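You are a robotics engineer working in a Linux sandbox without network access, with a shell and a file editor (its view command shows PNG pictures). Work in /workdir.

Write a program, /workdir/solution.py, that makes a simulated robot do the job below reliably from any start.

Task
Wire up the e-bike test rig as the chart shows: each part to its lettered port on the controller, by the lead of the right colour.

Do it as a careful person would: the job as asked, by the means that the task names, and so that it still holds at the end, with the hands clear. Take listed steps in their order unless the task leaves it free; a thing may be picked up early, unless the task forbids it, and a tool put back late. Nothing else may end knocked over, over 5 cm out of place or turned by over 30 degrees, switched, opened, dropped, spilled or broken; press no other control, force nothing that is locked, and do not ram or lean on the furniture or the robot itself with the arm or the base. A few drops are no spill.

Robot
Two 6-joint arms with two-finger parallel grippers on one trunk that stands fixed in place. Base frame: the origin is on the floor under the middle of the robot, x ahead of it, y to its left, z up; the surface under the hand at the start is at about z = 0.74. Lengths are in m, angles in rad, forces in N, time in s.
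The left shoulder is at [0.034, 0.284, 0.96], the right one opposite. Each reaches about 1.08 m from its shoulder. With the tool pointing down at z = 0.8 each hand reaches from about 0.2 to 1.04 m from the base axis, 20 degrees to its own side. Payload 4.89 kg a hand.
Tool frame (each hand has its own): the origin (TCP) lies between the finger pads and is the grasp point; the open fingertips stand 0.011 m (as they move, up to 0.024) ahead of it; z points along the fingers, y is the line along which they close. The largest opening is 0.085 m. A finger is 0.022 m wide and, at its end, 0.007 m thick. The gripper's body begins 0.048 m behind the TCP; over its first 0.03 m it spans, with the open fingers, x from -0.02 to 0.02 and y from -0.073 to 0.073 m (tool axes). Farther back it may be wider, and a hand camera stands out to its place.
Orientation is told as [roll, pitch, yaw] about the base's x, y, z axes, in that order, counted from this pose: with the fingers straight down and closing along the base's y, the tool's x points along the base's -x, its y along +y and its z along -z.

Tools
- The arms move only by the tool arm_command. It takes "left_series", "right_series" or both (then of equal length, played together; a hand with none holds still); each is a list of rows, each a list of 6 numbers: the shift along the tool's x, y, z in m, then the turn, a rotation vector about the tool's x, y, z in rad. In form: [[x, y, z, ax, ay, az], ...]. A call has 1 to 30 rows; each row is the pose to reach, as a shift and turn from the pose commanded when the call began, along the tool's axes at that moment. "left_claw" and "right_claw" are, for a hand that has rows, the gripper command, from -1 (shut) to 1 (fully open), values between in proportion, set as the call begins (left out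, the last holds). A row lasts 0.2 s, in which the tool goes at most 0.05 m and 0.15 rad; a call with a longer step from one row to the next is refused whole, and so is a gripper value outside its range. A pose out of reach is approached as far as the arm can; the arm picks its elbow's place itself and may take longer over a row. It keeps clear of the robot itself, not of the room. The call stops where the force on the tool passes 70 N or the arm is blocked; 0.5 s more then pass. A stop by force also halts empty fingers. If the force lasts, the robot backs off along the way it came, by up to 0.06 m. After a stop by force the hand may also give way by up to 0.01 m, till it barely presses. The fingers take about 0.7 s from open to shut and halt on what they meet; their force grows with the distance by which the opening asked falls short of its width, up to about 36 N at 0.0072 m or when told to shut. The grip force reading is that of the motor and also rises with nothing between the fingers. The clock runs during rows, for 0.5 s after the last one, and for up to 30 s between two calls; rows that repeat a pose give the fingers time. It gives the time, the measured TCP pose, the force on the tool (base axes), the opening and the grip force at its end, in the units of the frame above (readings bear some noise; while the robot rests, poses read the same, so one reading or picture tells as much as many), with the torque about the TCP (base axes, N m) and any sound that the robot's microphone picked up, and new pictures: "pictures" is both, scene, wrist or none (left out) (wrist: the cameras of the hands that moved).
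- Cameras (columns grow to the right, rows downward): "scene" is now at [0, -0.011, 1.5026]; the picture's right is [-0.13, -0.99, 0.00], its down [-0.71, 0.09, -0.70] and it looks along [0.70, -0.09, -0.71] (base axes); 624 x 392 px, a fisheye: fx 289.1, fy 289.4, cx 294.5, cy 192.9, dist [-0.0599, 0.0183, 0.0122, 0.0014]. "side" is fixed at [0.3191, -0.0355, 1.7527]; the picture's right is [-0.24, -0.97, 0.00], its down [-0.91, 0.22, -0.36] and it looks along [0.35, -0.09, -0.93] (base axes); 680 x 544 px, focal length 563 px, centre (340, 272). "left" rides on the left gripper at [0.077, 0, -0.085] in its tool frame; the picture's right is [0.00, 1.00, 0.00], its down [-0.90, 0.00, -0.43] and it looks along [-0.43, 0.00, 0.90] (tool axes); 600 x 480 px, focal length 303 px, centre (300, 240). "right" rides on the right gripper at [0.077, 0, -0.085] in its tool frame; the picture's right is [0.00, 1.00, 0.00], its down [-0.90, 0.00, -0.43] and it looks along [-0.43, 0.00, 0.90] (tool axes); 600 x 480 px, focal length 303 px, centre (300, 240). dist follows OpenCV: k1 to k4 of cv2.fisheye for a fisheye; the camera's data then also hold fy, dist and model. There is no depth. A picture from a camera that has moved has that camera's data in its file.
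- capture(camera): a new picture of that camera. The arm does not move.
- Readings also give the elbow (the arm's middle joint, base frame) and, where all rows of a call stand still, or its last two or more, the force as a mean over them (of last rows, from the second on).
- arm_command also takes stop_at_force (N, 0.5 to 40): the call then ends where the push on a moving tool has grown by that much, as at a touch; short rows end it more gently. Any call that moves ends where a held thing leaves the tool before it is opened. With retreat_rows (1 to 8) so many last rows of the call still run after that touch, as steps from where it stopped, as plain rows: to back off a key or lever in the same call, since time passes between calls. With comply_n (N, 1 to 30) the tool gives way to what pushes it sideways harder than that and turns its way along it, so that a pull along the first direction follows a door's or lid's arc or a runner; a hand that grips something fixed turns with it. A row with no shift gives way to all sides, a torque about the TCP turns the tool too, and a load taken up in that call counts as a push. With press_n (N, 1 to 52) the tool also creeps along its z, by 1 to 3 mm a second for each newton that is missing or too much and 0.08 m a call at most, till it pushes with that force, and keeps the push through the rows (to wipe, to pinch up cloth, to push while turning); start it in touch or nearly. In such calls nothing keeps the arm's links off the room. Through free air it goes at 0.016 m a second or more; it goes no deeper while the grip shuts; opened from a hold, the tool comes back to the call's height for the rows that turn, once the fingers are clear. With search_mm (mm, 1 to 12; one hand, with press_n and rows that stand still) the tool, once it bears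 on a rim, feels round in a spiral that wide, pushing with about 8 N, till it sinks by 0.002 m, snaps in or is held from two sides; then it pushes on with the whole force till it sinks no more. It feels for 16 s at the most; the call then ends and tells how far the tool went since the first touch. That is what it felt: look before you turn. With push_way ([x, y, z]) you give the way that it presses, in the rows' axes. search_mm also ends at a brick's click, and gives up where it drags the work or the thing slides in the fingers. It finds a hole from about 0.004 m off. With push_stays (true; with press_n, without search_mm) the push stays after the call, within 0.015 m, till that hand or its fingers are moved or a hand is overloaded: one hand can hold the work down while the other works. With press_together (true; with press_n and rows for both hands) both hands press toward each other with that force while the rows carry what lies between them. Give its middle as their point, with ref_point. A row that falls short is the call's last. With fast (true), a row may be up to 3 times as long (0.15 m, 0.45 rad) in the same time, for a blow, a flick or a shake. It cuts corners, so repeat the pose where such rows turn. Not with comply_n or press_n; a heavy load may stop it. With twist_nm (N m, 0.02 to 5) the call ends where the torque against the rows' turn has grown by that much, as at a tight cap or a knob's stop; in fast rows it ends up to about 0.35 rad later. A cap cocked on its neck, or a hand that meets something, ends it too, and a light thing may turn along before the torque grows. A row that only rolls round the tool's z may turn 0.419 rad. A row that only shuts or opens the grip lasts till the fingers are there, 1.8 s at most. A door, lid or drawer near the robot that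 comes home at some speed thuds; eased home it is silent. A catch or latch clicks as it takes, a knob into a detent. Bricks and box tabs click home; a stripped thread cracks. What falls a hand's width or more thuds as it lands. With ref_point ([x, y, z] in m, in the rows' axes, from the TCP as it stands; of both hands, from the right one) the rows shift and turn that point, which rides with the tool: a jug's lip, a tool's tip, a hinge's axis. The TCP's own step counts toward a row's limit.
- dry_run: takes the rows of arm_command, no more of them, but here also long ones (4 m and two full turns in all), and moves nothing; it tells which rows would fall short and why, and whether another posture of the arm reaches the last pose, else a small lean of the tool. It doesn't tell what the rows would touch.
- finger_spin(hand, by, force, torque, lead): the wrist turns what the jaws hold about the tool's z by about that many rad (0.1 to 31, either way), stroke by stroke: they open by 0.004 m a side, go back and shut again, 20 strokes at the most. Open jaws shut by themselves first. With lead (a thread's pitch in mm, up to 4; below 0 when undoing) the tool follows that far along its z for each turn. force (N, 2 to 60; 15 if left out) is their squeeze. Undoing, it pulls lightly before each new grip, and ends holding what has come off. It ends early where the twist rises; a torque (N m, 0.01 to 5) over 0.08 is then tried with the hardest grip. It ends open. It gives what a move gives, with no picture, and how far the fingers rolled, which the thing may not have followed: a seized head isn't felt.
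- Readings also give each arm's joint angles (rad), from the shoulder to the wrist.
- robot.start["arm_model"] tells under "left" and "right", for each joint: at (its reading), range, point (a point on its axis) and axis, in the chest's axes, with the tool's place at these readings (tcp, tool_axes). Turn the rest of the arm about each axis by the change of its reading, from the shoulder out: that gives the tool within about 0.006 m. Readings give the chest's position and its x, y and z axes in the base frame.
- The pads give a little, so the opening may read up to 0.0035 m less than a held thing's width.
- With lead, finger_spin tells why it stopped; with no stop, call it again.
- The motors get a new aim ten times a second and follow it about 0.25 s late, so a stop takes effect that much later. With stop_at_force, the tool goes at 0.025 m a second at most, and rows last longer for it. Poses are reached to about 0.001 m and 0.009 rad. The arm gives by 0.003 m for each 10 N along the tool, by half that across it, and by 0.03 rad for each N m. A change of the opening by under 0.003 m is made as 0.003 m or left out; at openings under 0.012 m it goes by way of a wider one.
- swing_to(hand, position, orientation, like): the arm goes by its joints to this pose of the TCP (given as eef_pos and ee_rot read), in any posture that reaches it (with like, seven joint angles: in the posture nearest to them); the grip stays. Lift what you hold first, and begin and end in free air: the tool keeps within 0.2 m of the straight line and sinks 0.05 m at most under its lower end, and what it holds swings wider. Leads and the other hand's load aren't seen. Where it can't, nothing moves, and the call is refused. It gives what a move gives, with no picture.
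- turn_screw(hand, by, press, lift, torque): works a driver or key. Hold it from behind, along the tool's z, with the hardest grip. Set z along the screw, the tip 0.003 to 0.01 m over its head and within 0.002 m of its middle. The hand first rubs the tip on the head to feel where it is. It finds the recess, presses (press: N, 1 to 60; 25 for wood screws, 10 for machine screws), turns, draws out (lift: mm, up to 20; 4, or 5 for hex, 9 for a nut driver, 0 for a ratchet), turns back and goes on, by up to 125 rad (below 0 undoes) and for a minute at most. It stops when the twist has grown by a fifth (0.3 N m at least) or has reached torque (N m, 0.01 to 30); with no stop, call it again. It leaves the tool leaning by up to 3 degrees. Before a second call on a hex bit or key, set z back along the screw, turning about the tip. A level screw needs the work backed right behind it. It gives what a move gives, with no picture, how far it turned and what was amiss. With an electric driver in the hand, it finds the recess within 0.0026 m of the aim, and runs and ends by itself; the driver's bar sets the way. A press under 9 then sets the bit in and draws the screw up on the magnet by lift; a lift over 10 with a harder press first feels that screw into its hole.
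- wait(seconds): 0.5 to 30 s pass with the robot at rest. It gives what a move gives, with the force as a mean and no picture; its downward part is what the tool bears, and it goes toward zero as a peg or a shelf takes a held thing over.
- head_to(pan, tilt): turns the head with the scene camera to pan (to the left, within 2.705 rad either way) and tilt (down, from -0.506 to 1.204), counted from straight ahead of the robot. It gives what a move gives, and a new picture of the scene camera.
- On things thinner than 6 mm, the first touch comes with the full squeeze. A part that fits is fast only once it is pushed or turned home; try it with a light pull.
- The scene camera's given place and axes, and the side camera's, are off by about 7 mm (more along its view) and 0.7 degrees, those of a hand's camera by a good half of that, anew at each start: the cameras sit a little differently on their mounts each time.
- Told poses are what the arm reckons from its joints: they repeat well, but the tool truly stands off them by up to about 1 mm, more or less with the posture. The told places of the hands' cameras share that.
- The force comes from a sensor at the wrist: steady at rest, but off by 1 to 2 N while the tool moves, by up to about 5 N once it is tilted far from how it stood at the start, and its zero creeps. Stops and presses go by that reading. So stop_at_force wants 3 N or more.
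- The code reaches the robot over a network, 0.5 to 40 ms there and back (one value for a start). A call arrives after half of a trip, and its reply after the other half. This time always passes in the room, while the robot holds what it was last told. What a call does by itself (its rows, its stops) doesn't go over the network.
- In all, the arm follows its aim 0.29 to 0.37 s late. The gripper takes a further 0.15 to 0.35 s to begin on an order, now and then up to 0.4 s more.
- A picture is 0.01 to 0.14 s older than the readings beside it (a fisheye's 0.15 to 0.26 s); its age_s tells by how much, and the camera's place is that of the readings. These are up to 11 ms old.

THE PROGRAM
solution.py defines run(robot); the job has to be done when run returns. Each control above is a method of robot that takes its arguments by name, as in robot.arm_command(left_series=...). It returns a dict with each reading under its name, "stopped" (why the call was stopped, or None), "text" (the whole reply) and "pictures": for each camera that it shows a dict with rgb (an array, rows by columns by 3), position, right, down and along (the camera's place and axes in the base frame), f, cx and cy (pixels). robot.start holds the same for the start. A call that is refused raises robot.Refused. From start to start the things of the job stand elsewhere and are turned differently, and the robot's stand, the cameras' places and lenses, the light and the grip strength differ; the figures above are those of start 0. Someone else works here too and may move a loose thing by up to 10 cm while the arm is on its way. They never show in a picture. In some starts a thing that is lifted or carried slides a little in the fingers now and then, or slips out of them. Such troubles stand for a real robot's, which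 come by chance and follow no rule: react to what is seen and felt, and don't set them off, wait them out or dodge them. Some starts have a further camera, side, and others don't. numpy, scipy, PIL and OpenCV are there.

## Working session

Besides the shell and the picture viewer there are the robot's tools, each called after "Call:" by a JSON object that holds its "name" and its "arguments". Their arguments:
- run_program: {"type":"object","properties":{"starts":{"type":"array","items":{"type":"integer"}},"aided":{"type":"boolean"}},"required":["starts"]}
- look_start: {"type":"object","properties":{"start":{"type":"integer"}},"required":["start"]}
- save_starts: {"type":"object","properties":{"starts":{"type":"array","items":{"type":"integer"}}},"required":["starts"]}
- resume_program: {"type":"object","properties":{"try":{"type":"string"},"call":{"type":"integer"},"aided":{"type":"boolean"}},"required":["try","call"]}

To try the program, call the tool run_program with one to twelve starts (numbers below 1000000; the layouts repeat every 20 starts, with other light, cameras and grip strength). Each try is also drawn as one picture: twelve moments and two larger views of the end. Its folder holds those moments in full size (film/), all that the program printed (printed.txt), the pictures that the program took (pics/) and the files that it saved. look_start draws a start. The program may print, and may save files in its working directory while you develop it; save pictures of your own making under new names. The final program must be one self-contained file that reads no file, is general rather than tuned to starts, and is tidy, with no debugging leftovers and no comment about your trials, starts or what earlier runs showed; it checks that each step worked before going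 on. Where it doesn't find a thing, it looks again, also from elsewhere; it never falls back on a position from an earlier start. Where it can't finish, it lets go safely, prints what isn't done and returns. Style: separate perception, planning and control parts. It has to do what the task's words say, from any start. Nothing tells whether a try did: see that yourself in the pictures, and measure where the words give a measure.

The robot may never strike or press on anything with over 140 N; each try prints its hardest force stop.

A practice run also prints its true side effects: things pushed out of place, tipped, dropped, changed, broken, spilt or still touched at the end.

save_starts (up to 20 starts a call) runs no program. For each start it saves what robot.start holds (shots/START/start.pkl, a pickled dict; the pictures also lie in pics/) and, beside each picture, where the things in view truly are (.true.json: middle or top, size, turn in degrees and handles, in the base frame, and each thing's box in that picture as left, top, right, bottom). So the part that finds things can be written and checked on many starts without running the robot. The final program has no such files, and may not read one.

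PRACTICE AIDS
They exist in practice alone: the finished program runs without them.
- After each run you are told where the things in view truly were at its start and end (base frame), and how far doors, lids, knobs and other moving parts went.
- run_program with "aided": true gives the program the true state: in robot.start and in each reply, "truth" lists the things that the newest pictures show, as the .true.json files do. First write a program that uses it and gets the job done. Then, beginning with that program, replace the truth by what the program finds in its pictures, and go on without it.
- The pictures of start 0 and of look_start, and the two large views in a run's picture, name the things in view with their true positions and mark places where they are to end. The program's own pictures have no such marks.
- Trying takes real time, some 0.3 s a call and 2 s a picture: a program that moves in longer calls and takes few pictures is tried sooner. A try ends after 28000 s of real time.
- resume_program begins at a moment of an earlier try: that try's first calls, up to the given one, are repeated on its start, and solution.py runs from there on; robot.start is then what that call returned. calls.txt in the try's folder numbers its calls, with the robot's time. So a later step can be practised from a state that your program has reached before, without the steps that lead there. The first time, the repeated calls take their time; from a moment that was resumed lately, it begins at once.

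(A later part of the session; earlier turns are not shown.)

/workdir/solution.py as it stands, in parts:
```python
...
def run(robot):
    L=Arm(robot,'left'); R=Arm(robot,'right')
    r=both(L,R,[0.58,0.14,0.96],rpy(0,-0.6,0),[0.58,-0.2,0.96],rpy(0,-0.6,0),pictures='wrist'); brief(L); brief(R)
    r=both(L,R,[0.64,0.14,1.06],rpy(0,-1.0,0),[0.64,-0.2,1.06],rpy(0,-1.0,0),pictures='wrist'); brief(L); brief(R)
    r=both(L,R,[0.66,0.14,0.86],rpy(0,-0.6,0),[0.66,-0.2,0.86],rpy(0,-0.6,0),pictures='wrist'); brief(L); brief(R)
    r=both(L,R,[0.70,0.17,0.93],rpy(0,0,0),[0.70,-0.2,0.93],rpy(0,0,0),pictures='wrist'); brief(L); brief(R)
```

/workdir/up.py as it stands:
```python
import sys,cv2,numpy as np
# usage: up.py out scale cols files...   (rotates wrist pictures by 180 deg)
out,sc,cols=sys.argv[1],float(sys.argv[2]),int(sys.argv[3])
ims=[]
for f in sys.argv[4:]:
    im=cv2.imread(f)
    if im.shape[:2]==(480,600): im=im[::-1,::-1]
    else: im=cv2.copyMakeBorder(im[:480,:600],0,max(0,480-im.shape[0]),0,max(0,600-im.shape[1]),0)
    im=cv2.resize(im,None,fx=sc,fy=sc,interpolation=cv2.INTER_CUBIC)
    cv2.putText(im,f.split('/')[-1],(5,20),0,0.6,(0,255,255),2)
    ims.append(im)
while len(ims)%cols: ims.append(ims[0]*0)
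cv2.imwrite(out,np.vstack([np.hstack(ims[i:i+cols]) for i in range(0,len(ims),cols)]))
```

Call:
{"name": "run_program", "arguments": {"starts": [20,21,22,23,24,25,26,27,28,29], "aided": true}}

```text
start 20: the program ran to its end; ended at 9 s after 4 calls; force stops 0; side effects: none; picture: runs/005_start20/film.png
truly, at the start (base frame, m): green lead middle [0.677, 0.217, 0.743]; green plug middle [0.774, 0.287, 0.746], turned -69.0 degrees; green plug middle [0.796, 0.231, 0.746], turned -69.0 degrees; yellow lead middle [0.607, 0.009, 0.745]; yellow plug middle [0.72, 0.023, 0.747], turned -96.0 degrees; yellow plug middle [0.724, -0.008, 0.746], turned -90.0 degrees; red lead middle [0.615, 0.112, 0.743]; red plug middle [0.728, 0.149, 0.746], turned -86.0 degrees; red plug middle [0.732, 0.089, 0.746], turned -86.0 degrees; blue lead middle [0.559, -0.248, 0.745]; blue plug middle [0.675, -0.214, 0.746], turned -89.0 degrees; blue plug middle [0.673, -0.28, 0.749], turned -89.0 degrees; white lead middle [0.634, -0.308, 0.743]; white plug middle [0.751, -0.308, 0.746], turned -105.0 degrees; white plug middle [0.739, -0.367, 0.746], turned -105.0 degrees; purple lead middle [0.676, -0.002, 0.743]
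truly, at the end (base frame, m): green lead middle [0.677, 0.217, 0.743]; green plug middle [0.774, 0.287, 0.746], turned -69.0 degrees; green plug middle [0.796, 0.231, 0.746], turned -69.0 degrees; yellow lead middle [0.607, 0.009, 0.745]; yellow plug middle [0.72, 0.023, 0.747], turned -96.0 degrees; yellow plug middle [0.724, -0.008, 0.746], turned -90.0 degrees; red lead middle [0.615, 0.112, 0.743]; red plug middle [0.728, 0.149, 0.746], turned -86.0 degrees; red plug middle [0.732, 0.089, 0.746], turned -86.0 degrees; blue lead middle [0.559, -0.248, 0.745]; blue plug middle [0.675, -0.214, 0.746], turned -89.0 degrees; blue plug middle [0.673, -0.28, 0.749], turned -89.0 degrees; white lead middle [0.634, -0.308, 0.743]; white plug middle [0.751, -0.308, 0.746], turned -105.0 degrees; white plug middle [0.739, -0.367, 0.746], turned -105.0 degrees; purple lead middle [0.676, -0.002, 0.743]
 2.2 [0.5801, 0.14, 0.9603] [0.002, -0.6, 0.002] F [1.1, 0.5, 0.9] T [-0.07, 0.19, -0.02] gap 0.085 0.0 None []
 2.2 [0.5797, -0.1999, 0.9598] [0.0, -0.6, 0.0] F [-1.3, 0.7, 0.0] T [-0.07, -0.12, -0.08] gap 0.085 0.2 None []
 4.1 [0.6402, 0.1397, 1.0599] [-0.002, -1.0, 0.0] F [1.2, 0.9, -0.2] T [-0.07, 0.05, -0.09] gap 0.085 0.1 None []
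 4.1 [0.6396, -0.1997, 1.0597] [0.0, -1.0, 0.001] F [-2.0, 1.4, -0.5] T [-0.12, -0.18, -0.22] gap 0.085 0.1 None []
 6.5 [0.6597, 0.1403, 0.8598] [-0.003, -0.602, 0.003] F [0.8, 0.1, 0.6] T [-0.03, 0.11, 0.02] gap 0.085 0.1 None []
 6.5 [0.6594, -0.1994, 0.86] [0.002, -0.604, -0.002] F [-1.1, 0.8, 0.4] T [-0.09, -0.07, -0.09] gap 0.085 0.0 None []
 8.6 [0.7, 0.1699, 0.9297] [0.002, 0.0, 0.002] F [-0.1, -0.1, 0.0] T [0.0, -0.02, -0.01] gap 0.085 0.2 None []
 8.6 [0.6996, -0.2003, 0.9298] [-0.002, -0.001, 0.0] F [0.4, 0.2, 0.8] T [-0.03, 0.06, 0.0] gap 0.085 0.0 None []

start 21: the program ran to its end; ended at 8 s after 4 calls; force stops 0; side effects: none; picture: runs/005_start21/film.png
truly, at the start (base frame, m): green lead middle [0.531, 0.216, 0.744]; green plug middle [0.628, 0.29, 0.746], turned -67.0 degrees; green plug middle [0.647, 0.231, 0.746], turned -70.0 degrees; yellow lead middle [0.635, 0.04, 0.743]; yellow plug middle [0.752, 0.061, 0.746], turned -95.0 degrees; yellow plug middle [0.747, 0.001, 0.746], turned -95.0 degrees; red lead middle [0.628, 0.17, 0.743]; red plug middle [0.746, 0.161, 0.746], turned -109.0 degrees; red plug middle [0.729, 0.104, 0.746], turned -109.0 degrees; blue lead middle [0.539, -0.257, 0.744]; blue plug middle [0.615, -0.165, 0.746], turned -55.0 degrees; blue plug middle [0.651, -0.215, 0.747], turned -55.0 degrees; white lead middle [0.603, -0.282, 0.743]; white plug middle [0.713, -0.325, 0.746], turned -125.0 degrees; white plug middle [0.679, -0.374, 0.746], turned -126.0 degrees; purple lead middle [0.617, -0.122, 0.743]
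truly, at the end (base frame, m): green lead middle [0.531, 0.216, 0.744]; green plug middle [0.628, 0.29, 0.746], turned -67.0 degrees; green plug middle [0.647, 0.231, 0.746], turned -70.0 degrees; yellow lead middle [0.635, 0.04, 0.743]; yellow plug middle [0.752, 0.061, 0.746], turned -95.0 degrees; yellow plug middle [0.747, 0.001, 0.746], turned -95.0 degrees; red lead middle [0.628, 0.17, 0.743]; red plug middle [0.746, 0.161, 0.746], turned -109.0 degrees; red plug middle [0.729, 0.104, 0.746], turned -109.0 degrees; blue lead middle [0.539, -0.257, 0.744]; blue plug middle [0.615, -0.165, 0.746], turned -55.0 degrees; blue plug middle [0.651, -0.215, 0.747], turned -55.0 degrees; white lead middle [0.603, -0.282, 0.743]; white plug middle [0.713, -0.325, 0.746], turned -125.0 degrees; white plug middle [0.679, -0.374, 0.746], turned -126.0 degrees; purple lead middle [0.617, -0.122, 0.743]
 2.1 [0.5798, 0.1394, 0.9601] [0.001, -0.595, 0.003] F [1.9, -1.6, 0.1] T [0.19, 0.23, 0.09] gap 0.0853 0.1 None []
 2.1 [0.5802, -0.2003, 0.9596] [0.0, -0.602, -0.004] F [-1.3, -0.9, 2.2] T [0.12, 0.05, 0.07] gap 0.0853 0.0 None []
 3.9 [0.6401, 0.1397, 1.0601] [0.0, -1.002, 0.004] F [3.1, -3.0, -0.5] T [0.24, 0.16, 0.3] gap 0.0853 0.1 None []
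 3.9 [0.6399, -0.1997, 1.0598] [0.002, -1.0, -0.005] F [-2.3, -0.4, 3.0] T [0.04, 0.23, 0.0] gap 0.0853 0.1 None []
 6.2 [0.6598, 0.1399, 0.8603] [0.003, -0.602, -0.005] F [1.5, -1.8, 0.4] T [0.22, 0.2, 0.11] gap 0.0853 0.1 None []
 6.2 [0.66, -0.2002, 0.8602] [0.0, -0.601, 0.002] F [-1.0, -0.6, 1.8] T [0.09, 0.06, 0.04] gap 0.0853 0.0 None []
 8.3 [0.7003, 0.17, 0.9299] [0.003, 0.0, 0.002] F [0.2, -0.2, -0.5] T [0.01, 0.02, 0.0] gap 0.0853 0.0 None []
 8.3 [0.7004, -0.1997, 0.93] [0.003, 0.002, 0.002] F [-0.2, -0.5, -0.1] T [0.07, -0.04, 0.0] gap 0.0853 0.0 None []

start 22: the program ran to its end; ended at 8 s after 4 calls; force stops 0; side effects: none; picture: runs/005_start22/film.png
truly, at the start (base frame, m): green lead middle [0.537, 0.35, 0.744]; green plug middle [0.65, 0.31, 0.746], turned -124.0 degrees; green plug middle [0.615, 0.259, 0.747], turned -123.0 degrees; yellow lead middle [0.552, 0.01, 0.743]; yellow plug middle [0.667, 0.044, 0.746], turned -88.0 degrees; yellow plug middle [0.669, -0.016, 0.746], turned -88.0 degrees; red lead middle [0.611, 0.253, 0.743]; red plug middle [0.727, 0.227, 0.746], turned -117.0 degrees; red plug middle [0.699, 0.173, 0.746], turned -117.0 degrees; blue lead middle [0.57, -0.176, 0.743]; blue plug middle [0.689, -0.185, 0.746], turned -110.0 degrees; blue plug middle [0.668, -0.241, 0.746], turned -101.0 degrees; white lead middle [0.606, -0.333, 0.743]; white plug middle [0.722, -0.307, 0.746], turned -92.0 degrees; white plug middle [0.72, -0.367, 0.746], turned -92.0 degrees; purple lead middle [0.561, -0.14, 0.744]
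truly, at the end (base frame, m): green lead middle [0.537, 0.35, 0.744]; green plug middle [0.65, 0.31, 0.746], turned -124.0 degrees; green plug middle [0.615, 0.259, 0.747], turned -123.0 degrees; yellow lead middle [0.552, 0.01, 0.743]; yellow plug middle [0.667, 0.044, 0.746], turned -88.0 degrees; yellow plug middle [0.669, -0.016, 0.746], turned -88.0 degrees; red lead middle [0.611, 0.253, 0.743]; red plug middle [0.727, 0.227, 0.746], turned -117.0 degrees; red plug middle [0.699, 0.173, 0.746], turned -117.0 degrees; blue lead middle [0.57, -0.176, 0.743]; blue plug middle [0.689, -0.185, 0.746], turned -110.0 degrees; blue plug middle [0.668, -0.241, 0.746], turned -101.0 degrees; white lead middle [0.606, -0.333, 0.743]; white plug middle [0.722, -0.307, 0.746], turned -92.0 degrees; white plug middle [0.72, -0.367, 0.746], turned -92.0 degrees; purple lead middle [0.561, -0.14, 0.744]
 2.1 [0.5796, 0.1398, 0.9602] [0.0, -0.6, 0.002] F [1.6, -1.3, 0.8] T [0.15, 0.22, 0.11] gap 0.085 0.1 None []
 2.1 [0.5801, -0.2001, 0.9599] [0.0, -0.599, 0.002] F [-0.2, 2.0, -0.1] T [-0.27, 0.03, -0.14] gap 0.085 0.1 None []
 4.0 [0.6397, 0.1404, 1.0597] [0.0, -0.998, -0.001] F [1.8, -1.3, 0.9] T [0.11, 0.17, 0.15] gap 0.085 0.1 None []
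 4.0 [0.6397, -0.1997, 1.0599] [-0.009, -0.997, 0.009] F [-0.4, 2.3, -1.1] T [-0.22, -0.05, -0.28] gap 0.085 0.1 None []
 6.3 [0.6603, 0.1397, 0.8597] [0.005, -0.603, 0.0] F [0.6, -0.7, 2.2] T [0.08, 0.22, 0.07] gap 0.085 0.0 None []
 6.3 [0.6595, -0.2002, 0.8596] [-0.004, -0.601, 0.002] F [-0.1, 2.0, 0.0] T [-0.29, 0.07, -0.14] gap 0.085 0.1 None []
 8.4 [0.6997, 0.1702, 0.9304] [-0.002, 0.0, 0.002] F [0.1, 0.1, -0.8] T [-0.01, 0.0, 0.01] gap 0.085 0.1 None []
 8.4 [0.6998, -0.2, 0.9295] [0.002, 0.0, -0.002] F [0.3, 0.2, -0.3] T [-0.06, 0.05, 0.01] gap 0.085 0.1 None []

start 23: the program ran to its end; ended at 8 s after 4 calls; force stops 0; side effects: none; picture: runs/005_start23/film.png
truly, at the start (base frame, m): green lead middle [0.555, 0.363, 0.744]; green plug middle [0.672, 0.337, 0.746], turned -116.0 degrees; green plug middle [0.639, 0.275, 0.747], turned -123.0 degrees; yellow lead middle [0.613, -0.013, 0.743]; yellow plug middle [0.713, 0.052, 0.746], turned -71.0 degrees; yellow plug middle [0.732, -0.004, 0.746], turned -71.0 degrees; red lead middle [0.594, 0.262, 0.743]; red plug middle [0.704, 0.217, 0.746], turned -126.0 degrees; red plug middle [0.669, 0.169, 0.746], turned -127.0 degrees; blue lead middle [0.607, -0.241, 0.743]; blue plug middle [0.706, -0.174, 0.746], turned -71.0 degrees; blue plug middle [0.726, -0.231, 0.746], turned -71.0 degrees; white lead middle [0.488, -0.216, 0.745]; white plug middle [0.613, -0.189, 0.747], turned -85.0 degrees; white plug middle [0.592, -0.257, 0.747], turned -89.0 degrees; purple lead middle [0.555, -0.15, 0.743]
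truly, at the end (base frame, m): green lead middle [0.555, 0.363, 0.744]; green plug middle [0.672, 0.337, 0.746], turned -116.0 degrees; green plug middle [0.639, 0.275, 0.747], turned -123.0 degrees; yellow lead middle [0.613, -0.013, 0.743]; yellow plug middle [0.713, 0.052, 0.746], turned -71.0 degrees; yellow plug middle [0.732, -0.004, 0.746], turned -71.0 degrees; red lead middle [0.594, 0.262, 0.743]; red plug middle [0.704, 0.217, 0.746], turned -126.0 degrees; red plug middle [0.669, 0.169, 0.746], turned -127.0 degrees; blue lead middle [0.607, -0.241, 0.743]; blue plug middle [0.706, -0.174, 0.746], turned -71.0 degrees; blue plug middle [0.726, -0.231, 0.746], turned -71.0 degrees; white lead middle [0.488, -0.216, 0.745]; white plug middle [0.613, -0.189, 0.747], turned -85.0 degrees; white plug middle [0.592, -0.257, 0.747], turned -89.0 degrees; purple lead middle [0.555, -0.15, 0.743]
 2.0 [0.58, 0.1399, 0.9601] [-0.003, -0.599, 0.003] F [0.4, -0.6, 1.0] T [0.09, 0.1, -0.01] gap 0.0851 0.1 None []
 2.0 [0.5798, -0.2001, 0.96] [0.0, -0.599, -0.002] F [-0.1, -0.9, 0.9] T [0.1, 0.09, 0.09] gap 0.0851 0.0 None []
 3.9 [0.6398, 0.1401, 1.06] [0.004, -1.0, -0.003] F [0.0, -0.9, 1.3] T [0.08, 0.1, 0.01] gap 0.0851 0.0 None []
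 3.9 [0.6397, -0.2, 1.0602] [0.0, -0.998, -0.002] F [0.6, -1.3, -0.1] T [0.11, 0.06, 0.15] gap 0.0851 0.1 None []
 6.1 [0.6599, 0.1401, 0.86] [-0.004, -0.6, 0.007] F [1.1, -0.8, 0.9] T [0.09, 0.18, 0.0] gap 0.0851 0.0 None []
 6.1 [0.6601, -0.2002, 0.8597] [-0.002, -0.604, -0.003] F [0.1, -0.3, 0.5] T [0.04, 0.07, 0.03] gap 0.0851 0.0 None []
 8.1 [0.6999, 0.1704, 0.9298] [-0.002, 0.0, 0.002] F [-0.1, -0.2, 0.0] T [0.04, -0.01, 0.01] gap 0.0851 0.0 None []
 8.1 [0.7002, -0.1999, 0.9297] [0.003, -0.003, -0.003] F [1.0, -0.5, -0.4] T [0.07, 0.14, 0.0] gap 0.0851 0.1 None []

start 24: the program ran to its end; ended at 9 s after 4 calls; force stops 0; side effects: none; picture: runs/005_start24/film.png
truly, at the start (base frame, m): green lead middle [0.646, 0.306, 0.743]; green plug middle [0.759, 0.346, 0.746], turned -85.0 degrees; green plug middle [0.764, 0.286, 0.746], turned -85.0 degrees; yellow lead middle [0.657, 0.109, 0.743]; yellow plug middle [0.768, 0.125, 0.746], turned -102.0 degrees; yellow plug middle [0.774, 0.061, 0.746], turned -100.0 degrees; red lead middle [0.583, 0.194, 0.743]; red plug middle [0.706, 0.211, 0.746], turned -93.0 degrees; red plug middle [0.69, 0.149, 0.746], turned -98.0 degrees; blue lead middle [0.631, -0.106, 0.743]; blue plug middle [0.749, -0.093, 0.746], turned -98.0 degrees; blue plug middle [0.741, -0.153, 0.746], turned -98.0 degrees; white lead middle [0.564, -0.344, 0.743]; white plug middle [0.639, -0.252, 0.746], turned -53.0 degrees; white plug middle [0.675, -0.3, 0.746], turned -53.0 degrees; purple lead middle [0.642, -0.009, 0.743]
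truly, at the end (base frame, m): green lead middle [0.646, 0.306, 0.743]; green plug middle [0.759, 0.346, 0.746], turned -85.0 degrees; green plug middle [0.764, 0.286, 0.746], turned -85.0 degrees; yellow lead middle [0.657, 0.109, 0.743]; yellow plug middle [0.768, 0.125, 0.746], turned -102.0 degrees; yellow plug middle [0.774, 0.061, 0.746], turned -100.0 degrees; red lead middle [0.583, 0.194, 0.743]; red plug middle [0.706, 0.211, 0.746], turned -93.0 degrees; red plug middle [0.69, 0.149, 0.746], turned -98.0 degrees; blue lead middle [0.631, -0.106, 0.743]; blue plug middle [0.749, -0.093, 0.746], turned -98.0 degrees; blue plug middle [0.741, -0.153, 0.746], turned -98.0 degrees; white lead middle [0.564, -0.344, 0.743]; white plug middle [0.639, -0.252, 0.746], turned -53.0 degrees; white plug middle [0.675, -0.3, 0.746], turned -53.0 degrees; purple lead middle [0.642, -0.009, 0.743]
 2.3 [0.5807, 0.1403, 0.9601] [0.0, -0.599, 0.003] F [-0.6, 0.4, 1.1] T [-0.01, 0.0, -0.09] gap 0.0852 0.1 None []
 2.3 [0.5802, -0.1997, 0.9602] [-0.002, -0.599, 0.002] F [-0.1, -0.5, 0.1] T [0.06, 0.02, 0.03] gap 0.0852 0.0 None []
 4.2 [0.6395, 0.14, 1.06] [-0.002, -1.002, 0.002] F [-0.6, -0.3, 1.4] T [0.07, 0.12, -0.05] gap 0.0852 0.0 None []
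 4.2 [0.6399, -0.2, 1.0596] [0.003, -1.0, 0.0] F [-0.5, -0.8, 0.0] T [0.05, -0.01, 0.07] gap 0.0852 0.1 None []
 6.5 [0.6602, 0.1401, 0.8599] [-0.002, -0.602, 0.005] F [-0.3, 0.1, 1.3] T [0.02, 0.04, -0.07] gap 0.0852 0.0 None []
 6.5 [0.6602, -0.2003, 0.8598] [0.0, -0.606, 0.0] F [-0.3, -0.9, 0.2] T [0.1, -0.01, 0.07] gap 0.0852 0.0 None []
 8.5 [0.7001, 0.17, 0.9297] [0.0, 0.002, 0.002] F [0.3, 1.0, -0.2] T [-0.12, 0.03, 0.0] gap 0.0852 0.1 None []
 8.5 [0.6996, -0.1996, 0.9295] [0.005, 0.0, -0.002] F [-0.4, 0.5, -0.3] T [-0.08, -0.06, 0.0] gap 0.0852 0.0 None []

start 25: the program ran to its end; ended at 8 s after 4 calls; force stops 0; side effects: none; picture: runs/005_start25/film.png
truly, at the start (base frame, m): green lead middle [0.574, 0.22, 0.743]; green plug middle [0.686, 0.178, 0.746], turned -125.0 degrees; green plug middle [0.651, 0.129, 0.746], turned -125.0 degrees; yellow lead middle [0.669, -0.083, 0.743]; yellow plug middle [0.762, -0.009, 0.746], turned -66.0 degrees; yellow plug middle [0.786, -0.064, 0.746], turned -66.0 degrees; red lead middle [0.631, 0.055, 0.743]; red plug middle [0.737, 0.11, 0.746], turned -77.0 degrees; red plug middle [0.751, 0.052, 0.746], turned -77.0 degrees; blue lead middle [0.587, -0.283, 0.744]; blue plug middle [0.706, -0.296, 0.746], turned -107.0 degrees; blue plug middle [0.685, -0.352, 0.746], turned -112.0 degrees; white lead middle [0.617, -0.471, 0.743]; white plug middle [0.73, -0.433, 0.746], turned -86.0 degrees; white plug middle [0.734, -0.493, 0.746], turned -86.0 degrees; purple lead middle [0.628, -0.21, 0.743]
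truly, at the end (base frame, m): green lead middle [0.574, 0.22, 0.743]; green plug middle [0.686, 0.178, 0.746], turned -125.0 degrees; green plug middle [0.651, 0.129, 0.746], turned -125.0 degrees; yellow lead middle [0.669, -0.083, 0.743]; yellow plug middle [0.762, -0.009, 0.746], turned -66.0 degrees; yellow plug middle [0.786, -0.064, 0.746], turned -66.0 degrees; red lead middle [0.631, 0.055, 0.743]; red plug middle [0.737, 0.11, 0.746], turned -77.0 degrees; red plug middle [0.751, 0.052, 0.746], turned -77.0 degrees; blue lead middle [0.587, -0.283, 0.744]; blue plug middle [0.706, -0.296, 0.746], turned -107.0 degrees; blue plug middle [0.685, -0.352, 0.746], turned -112.0 degrees; white lead middle [0.617, -0.471, 0.743]; white plug middle [0.73, -0.433, 0.746], turned -86.0 degrees; white plug middle [0.734, -0.493, 0.746], turned -86.0 degrees; purple lead middle [0.628, -0.21, 0.743]
 2.3 [0.5801, 0.1399, 0.9602] [-0.005, -0.604, 0.007] F [0.0, 1.2, -0.4] T [-0.13, -0.05, -0.1] gap 0.0851 0.1 None []
 2.3 [0.5803, -0.2, 0.9595] [-0.002, -0.599, 0.002] F [-1.3, -0.4, -0.5] T [0.05, -0.14, 0.04] gap 0.0851 0.0 None []
 4.1 [0.64, 0.1398, 1.0603] [0.005, -1.004, -0.003] F [-0.1, 0.8, -1.0] T [-0.08, -0.18, -0.09] gap 0.0851 0.0 None []
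 4.1 [0.6395, -0.1997, 1.0599] [0.0, -1.002, 0.002] F [-2.2, 0.2, -0.2] T [0.0, -0.13, -0.05] gap 0.0851 0.0 None []
 6.3 [0.6604, 0.1397, 0.86] [-0.004, -0.602, -0.002] F [-0.2, 1.5, -1.0] T [-0.16, -0.12, -0.12] gap 0.0851 0.0 None []
 6.3 [0.6599, -0.2001, 0.86] [-0.002, -0.604, -0.002] F [-1.2, 0.0, -0.2] T [0.02, -0.12, -0.02] gap 0.0851 0.1 None []
 8.4 [0.6999, 0.17, 0.9304] [0.0, -0.002, -0.003] F [-1.2, -0.1, -0.7] T [0.01, -0.17, 0.01] gap 0.0851 0.1 None []
 8.4 [0.6998, -0.1992, 0.9299] [0.0, -0.002, -0.002] F [-0.5, 0.1, 0.0] T [-0.02, -0.06, 0.0] gap 0.0851 0.1 None []

start 26: the program ran to its end; ended at 8 s after 4 calls; force stops 0; side effects: none; picture: runs/005_start26/film.png
truly, at the start (base frame, m): green lead middle [0.545, 0.239, 0.743]; green plug middle [0.661, 0.267, 0.746], turned -91.0 degrees; green plug middle [0.659, 0.207, 0.746], turned -91.0 degrees; yellow lead middle [0.62, -0.026, 0.743]; yellow plug middle [0.733, 0.01, 0.746], turned -87.0 degrees; yellow plug middle [0.736, -0.05, 0.746], turned -87.0 degrees; red lead middle [0.677, 0.078, 0.743]; red plug middle [0.791, 0.111, 0.746], turned -89.0 degrees; red plug middle [0.793, 0.051, 0.746], turned -89.0 degrees; blue lead middle [0.588, -0.181, 0.743]; blue plug middle [0.698, -0.227, 0.746], turned -125.0 degrees; blue plug middle [0.662, -0.276, 0.746], turned -127.0 degrees; white lead middle [0.562, -0.383, 0.743]; white plug middle [0.68, -0.366, 0.746], turned -96.0 degrees; white plug middle [0.673, -0.426, 0.746], turned -96.0 degrees; purple lead middle [0.591, -0.14, 0.745]
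truly, at the end (base frame, m): green lead middle [0.545, 0.239, 0.743]; green plug middle [0.661, 0.267, 0.746], turned -91.0 degrees; green plug middle [0.659, 0.207, 0.746], turned -91.0 degrees; yellow lead middle [0.62, -0.026, 0.743]; yellow plug middle [0.733, 0.01, 0.746], turned -87.0 degrees; yellow plug middle [0.736, -0.05, 0.746], turned -87.0 degrees; red lead middle [0.677, 0.078, 0.743]; red plug middle [0.791, 0.111, 0.746], turned -89.0 degrees; red plug middle [0.793, 0.051, 0.746], turned -89.0 degrees; blue lead middle [0.588, -0.181, 0.743]; blue plug middle [0.698, -0.227, 0.746], turned -125.0 degrees; blue plug middle [0.662, -0.276, 0.746], turned -127.0 degrees; white lead middle [0.562, -0.383, 0.743]; white plug middle [0.68, -0.366, 0.746], turned -96.0 degrees; white plug middle [0.673, -0.426, 0.746], turned -96.0 degrees; purple lead middle [0.591, -0.14, 0.745]
 2.1 [0.58, 0.1399, 0.9598] [0.002, -0.599, 0.0] F [-0.3, 0.5, 0.2] T [-0.03, 0.04, -0.09] gap 0.0853 0.1 None []
 2.1 [0.5795, -0.1997, 0.96] [0.005, -0.6, -0.004] F [-1.1, 1.0, 1.4] T [-0.11, -0.04, -0.11] gap 0.0853 0.1 None []
 4.0 [0.64, 0.1397, 1.0602] [-0.003, -0.998, 0.002] F [-1.0, 0.8, -0.5] T [-0.05, -0.05, -0.18] gap 0.0853 0.1 None []
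 4.0 [0.6399, -0.2002, 1.0594] [-0.004, -1.002, 0.003] F [-1.3, 2.0, 1.3] T [-0.13, 0.01, -0.33] gap 0.0853 0.1 None []
 6.3 [0.6602, 0.1399, 0.8601] [0.002, -0.599, 0.002] F [-0.8, 0.6, 0.3] T [-0.05, -0.02, -0.08] gap 0.0853 0.1 None []
 6.3 [0.6599, -0.1999, 0.8601] [0.002, -0.601, -0.003] F [-1.1, 0.9, 1.7] T [-0.11, -0.03, -0.1] gap 0.0853 0.1 None []
 8.4 [0.6999, 0.1695, 0.9302] [0.002, 0.0, 0.002] F [0.3, 0.6, -0.1] T [-0.07, 0.04, 0.0] gap 0.0853 0.0 None []
 8.4 [0.6997, -0.1997, 0.9299] [0.002, 0.002, 0.0] F [-1.4, 1.2, 0.2] T [-0.18, -0.18, 0.01] gap 0.0853 0.0 None []

start 27: the program ran to its end; ended at 8 s after 4 calls; force stops 0; side effects: none; picture: runs/005_start27/film.png
truly, at the start (base frame, m): green lead middle [0.688, 0.34, 0.743]; green plug middle [0.808, 0.339, 0.746], turned -105.0 degrees; green plug middle [0.792, 0.281, 0.746], turned -105.0 degrees; yellow lead middle [0.673, 0.091, 0.743]; yellow plug middle [0.787, 0.059, 0.746], turned -120.0 degrees; yellow plug middle [0.757, 0.007, 0.746], turned -120.0 degrees; red lead middle [0.681, 0.187, 0.743]; red plug middle [0.798, 0.16, 0.746], turned -117.0 degrees; red plug middle [0.77, 0.107, 0.746], turned -117.0 degrees; blue lead middle [0.685, -0.27, 0.746]; blue plug middle [0.749, -0.173, 0.746], turned -46.0 degrees; blue plug middle [0.793, -0.214, 0.746], turned -54.0 degrees; white lead middle [0.69, -0.317, 0.743]; white plug middle [0.815, -0.333, 0.746], turned -110.0 degrees; white plug middle [0.78, -0.383, 0.746], turned -105.0 degrees; purple lead middle [0.718, -0.103, 0.743]
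truly, at the end (base frame, m): green lead middle [0.688, 0.34, 0.743]; green plug middle [0.808, 0.339, 0.746], turned -105.0 degrees; green plug middle [0.792, 0.281, 0.746], turned -105.0 degrees; yellow lead middle [0.673, 0.091, 0.743]; yellow plug middle [0.787, 0.059, 0.746], turned -120.0 degrees; yellow plug middle [0.757, 0.007, 0.746], turned -120.0 degrees; red lead middle [0.681, 0.187, 0.743]; red plug middle [0.798, 0.16, 0.746], turned -117.0 degrees; red plug middle [0.77, 0.107, 0.746], turned -117.0 degrees; blue lead middle [0.685, -0.27, 0.746]; blue plug middle [0.749, -0.173, 0.746], turned -46.0 degrees; blue plug middle [0.793, -0.214, 0.746], turned -54.0 degrees; white lead middle [0.69, -0.317, 0.743]; white plug middle [0.815, -0.333, 0.746], turned -110.0 degrees; white plug middle [0.78, -0.383, 0.746], turned -105.0 degrees; purple lead middle [0.718, -0.103, 0.743]
 2.2 [0.5801, 0.1401, 0.9601] [0.003, -0.593, 0.002] F [1.1, 2.3, 3.3] T [-0.31, 0.39, -0.23] gap 0.0851 0.0 None []
 2.2 [0.5798, -0.2001, 0.9598] [0.003, -0.6, -0.002] F [0.9, -0.2, -0.1] T [0.04, 0.15, -0.02] gap 0.0851 0.1 None []
 4.0 [0.6399, 0.1402, 1.0604] [-0.002, -1.0, 0.0] F [1.7, 4.2, 4.8] T [-0.37, 0.71, -0.59] gap 0.0851 0.0 None []
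 4.0 [0.6399, -0.1996, 1.0599] [0.004, -0.996, -0.004] F [0.3, 0.3, -1.2] T [0.0, -0.01, -0.1] gap 0.0851 0.1 None []
 6.3 [0.6598, 0.1399, 0.8594] [0.0, -0.598, -0.003] F [0.9, 2.3, 2.8] T [-0.31, 0.33, -0.23] gap 0.0851 0.1 None []
 6.3 [0.6598, -0.1995, 0.8597] [-0.002, -0.599, 0.0] F [0.7, -0.4, -0.1] T [0.06, 0.14, -0.01] gap 0.0851 0.1 None []
 8.3 [0.6999, 0.1698, 0.9297] [-0.005, 0.003, -0.002] F [-0.1, 0.4, -0.2] T [-0.06, -0.02, 0.01] gap 0.0851 0.1 None []
 8.3 [0.7, -0.1997, 0.93] [0.0, 0.0, -0.002] F [0.0, 0.1, -0.1] T [0.01, 0.0, 0.0] gap 0.0851 0.0 None []

start 28: the program ran to its end; ended at 9 s after 4 calls; force stops 0; side effects: none; picture: runs/005_start28/film.png
truly, at the start (base frame, m): green lead middle [0.597, 0.257, 0.743]; green plug middle [0.71, 0.295, 0.746], turned -86.0 degrees; green plug middle [0.714, 0.235, 0.746], turned -86.0 degrees; yellow lead middle [0.723, 0.028, 0.743]; yellow plug middle [0.819, 0.098, 0.746], turned -68.0 degrees; yellow plug middle [0.841, 0.042, 0.746], turned -68.0 degrees; red lead middle [0.705, 0.195, 0.743]; red plug middle [0.826, 0.213, 0.746], turned -105.0 degrees; red plug middle [0.811, 0.154, 0.746], turned -105.0 degrees; blue lead middle [0.661, -0.178, 0.744]; blue plug middle [0.782, -0.181, 0.746], turned -104.0 degrees; blue plug middle [0.762, -0.24, 0.746], turned -106.0 degrees; white lead middle [0.569, -0.322, 0.743]; white plug middle [0.679, -0.277, 0.746], turned -82.0 degrees; white plug middle [0.687, -0.336, 0.746], turned -82.0 degrees; purple lead middle [0.731, -0.167, 0.743]
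truly, at the end (base frame, m): green lead middle [0.597, 0.257, 0.743]; green plug middle [0.71, 0.295, 0.746], turned -86.0 degrees; green plug middle [0.714, 0.235, 0.746], turned -86.0 degrees; yellow lead middle [0.723, 0.028, 0.743]; yellow plug middle [0.819, 0.098, 0.746], turned -68.0 degrees; yellow plug middle [0.841, 0.042, 0.746], turned -68.0 degrees; red lead middle [0.705, 0.195, 0.743]; red plug middle [0.826, 0.213, 0.746], turned -105.0 degrees; red plug middle [0.811, 0.154, 0.746], turned -105.0 degrees; blue lead middle [0.661, -0.178, 0.744]; blue plug middle [0.782, -0.181, 0.746], turned -104.0 degrees; blue plug middle [0.762, -0.24, 0.746], turned -106.0 degrees; white lead middle [0.569, -0.322, 0.743]; white plug middle [0.679, -0.277, 0.746], turned -82.0 degrees; white plug middle [0.687, -0.336, 0.746], turned -82.0 degrees; purple lead middle [0.731, -0.167, 0.743]
 2.1 [0.5801, 0.14, 0.9606] [0.002, -0.602, -0.004] F [1.4, 0.7, -0.1] T [-0.08, 0.08, -0.07] gap 0.0853 0.1 None []
 2.1 [0.5806, -0.2004, 0.9604] [-0.003, -0.601, 0.002] F [1.5, 0.9, 1.1] T [-0.05, 0.25, -0.06] gap 0.0853 0.0 None []
 4.1 [0.6399, 0.1401, 1.0603] [-0.002, -1.002, -0.002] F [1.8, 0.7, -1.7] T [-0.04, -0.21, -0.12] gap 0.0853 0.1 None []
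 4.1 [0.64, -0.1995, 1.0604] [0.002, -1.0, -0.002] F [2.0, 1.2, 1.2] T [-0.02, 0.31, -0.16] gap 0.0853 0.0 None []
 6.4 [0.6603, 0.1404, 0.8599] [0.003, -0.602, -0.002] F [1.2, 0.3, -0.4] T [-0.01, 0.03, -0.01] gap 0.0853 0.0 None []
 6.4 [0.66, -0.2004, 0.8603] [0.003, -0.6, -0.004] F [1.7, 0.6, 1.1] T [-0.02, 0.28, -0.03] gap 0.0853 0.1 None []
 8.5 [0.6998, 0.1697, 0.9303] [-0.003, 0.0, 0.0] F [-0.3, 0.6, -1.4] T [-0.07, -0.05, 0.0] gap 0.0853 0.2 None []
 8.5 [0.7, -0.1998, 0.9297] [0.002, -0.002, -0.002] F [-0.3, 0.5, -0.4] T [-0.07, -0.05, -0.01] gap 0.0853 0.1 None []

start 29: the program ran to its end; ended at 8 s after 4 calls; force stops 0; side effects: none; picture: runs/005_start29/film.png
truly, at the start (base frame, m): green lead middle [0.633, 0.294, 0.743]; green plug middle [0.731, 0.361, 0.746], turned -70.0 degrees; green plug middle [0.751, 0.305, 0.746], turned -70.0 degrees; yellow lead middle [0.562, 0.084, 0.743]; yellow plug middle [0.681, 0.095, 0.746], turned -99.0 degrees; yellow plug middle [0.671, 0.036, 0.746], turned -99.0 degrees; red lead middle [0.519, 0.196, 0.743]; red plug middle [0.638, 0.196, 0.746], turned -104.0 degrees; red plug middle [0.623, 0.138, 0.746], turned -104.0 degrees; blue lead middle [0.569, -0.134, 0.744]; blue plug middle [0.689, -0.156, 0.746], turned -115.0 degrees; blue plug middle [0.658, -0.21, 0.746], turned -111.0 degrees; white lead middle [0.62, -0.361, 0.743]; white plug middle [0.708, -0.281, 0.746], turned -62.0 degrees; white plug middle [0.736, -0.334, 0.746], turned -62.0 degrees; purple lead middle [0.541, -0.092, 0.743]
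truly, at the end (base frame, m): green lead middle [0.633, 0.294, 0.743]; green plug middle [0.731, 0.361, 0.746], turned -70.0 degrees; green plug middle [0.751, 0.305, 0.746], turned -70.0 degrees; yellow lead middle [0.562, 0.084, 0.743]; yellow plug middle [0.681, 0.095, 0.746], turned -99.0 degrees; yellow plug middle [0.671, 0.036, 0.746], turned -99.0 degrees; red lead middle [0.519, 0.196, 0.743]; red plug middle [0.638, 0.196, 0.746], turned -104.0 degrees; red plug middle [0.623, 0.138, 0.746], turned -104.0 degrees; blue lead middle [0.569, -0.134, 0.744]; blue plug middle [0.689, -0.156, 0.746], turned -115.0 degrees; blue plug middle [0.658, -0.21, 0.746], turned -111.0 degrees; white lead middle [0.62, -0.361, 0.743]; white plug middle [0.708, -0.281, 0.746], turned -62.0 degrees; white plug middle [0.736, -0.334, 0.746], turned -62.0 degrees; purple lead middle [0.541, -0.092, 0.743]
 2.3 [0.5799, 0.14, 0.9601] [-0.004, -0.598, 0.005] F [-0.4, 0.1, -1.1] T [-0.01, -0.16, 0.06] gap 0.0851 0.1 None []
 2.3 [0.5797, -0.2002, 0.96] [0.004, -0.595, -0.005] F [-1.0, 1.3, 0.6] T [-0.13, -0.07, -0.12] gap 0.0851 0.0 None []
 4.2 [0.6401, 0.1404, 1.06] [0.009, -1.0, -0.005] F [-1.1, 1.2, -1.7] T [-0.09, -0.35, -0.03] gap 0.0851 0.0 None []
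 4.2 [0.6399, -0.2002, 1.0598] [0.007, -1.0, -0.007] F [-1.6, 1.6, 1.9] T [-0.09, 0.13, -0.17] gap 0.0851 0.0 None []
 6.4 [0.6595, 0.1403, 0.86] [0.0, -0.597, -0.003] F [0.0, 0.6, -0.4] T [-0.07, -0.05, 0.03] gap 0.0851 0.0 None []
 6.4 [0.6598, -0.2001, 0.86] [0.0, -0.598, -0.003] F [-1.8, 1.3, 0.8] T [-0.16, -0.15, -0.07] gap 0.0851 0.1 None []
 8.5 [0.7, 0.1706, 0.9299] [-0.002, -0.003, -0.004] F [0.0, -0.3, -0.4] T [0.02, -0.02, 0.03] gap 0.0851 0.2 None []
 8.5 [0.6997, -0.2001, 0.93] [0.004, 0.0, -0.002] F [-0.1, -0.1, 0.0] T [-0.02, -0.03, 0.02] gap 0.0851 0.1 None []
```

```bash
cd /workdir; sed -i 's/; brief(L); brief(R)//' solution.py; ls runs/005_start22/pics; python3 up.py v/a.png 1 4 $(ls runs/005_start22/pics/*.png runs/005_start28/pics/*.png | grep -v 000_)
```

```text
000_left.json
000_left.png
000_right.json
000_right.png
000_scene.json
000_scene.png
000_side.json
000_side.png
001_left.json
001_left.png
001_right.json
001_right.png
002_left.json
002_left.png
002_right.json
002_right.png
003_left.json
003_left.png
003_right.json
003_right.png
005_left.json
005_left.png
005_right.json
005_right.png
```

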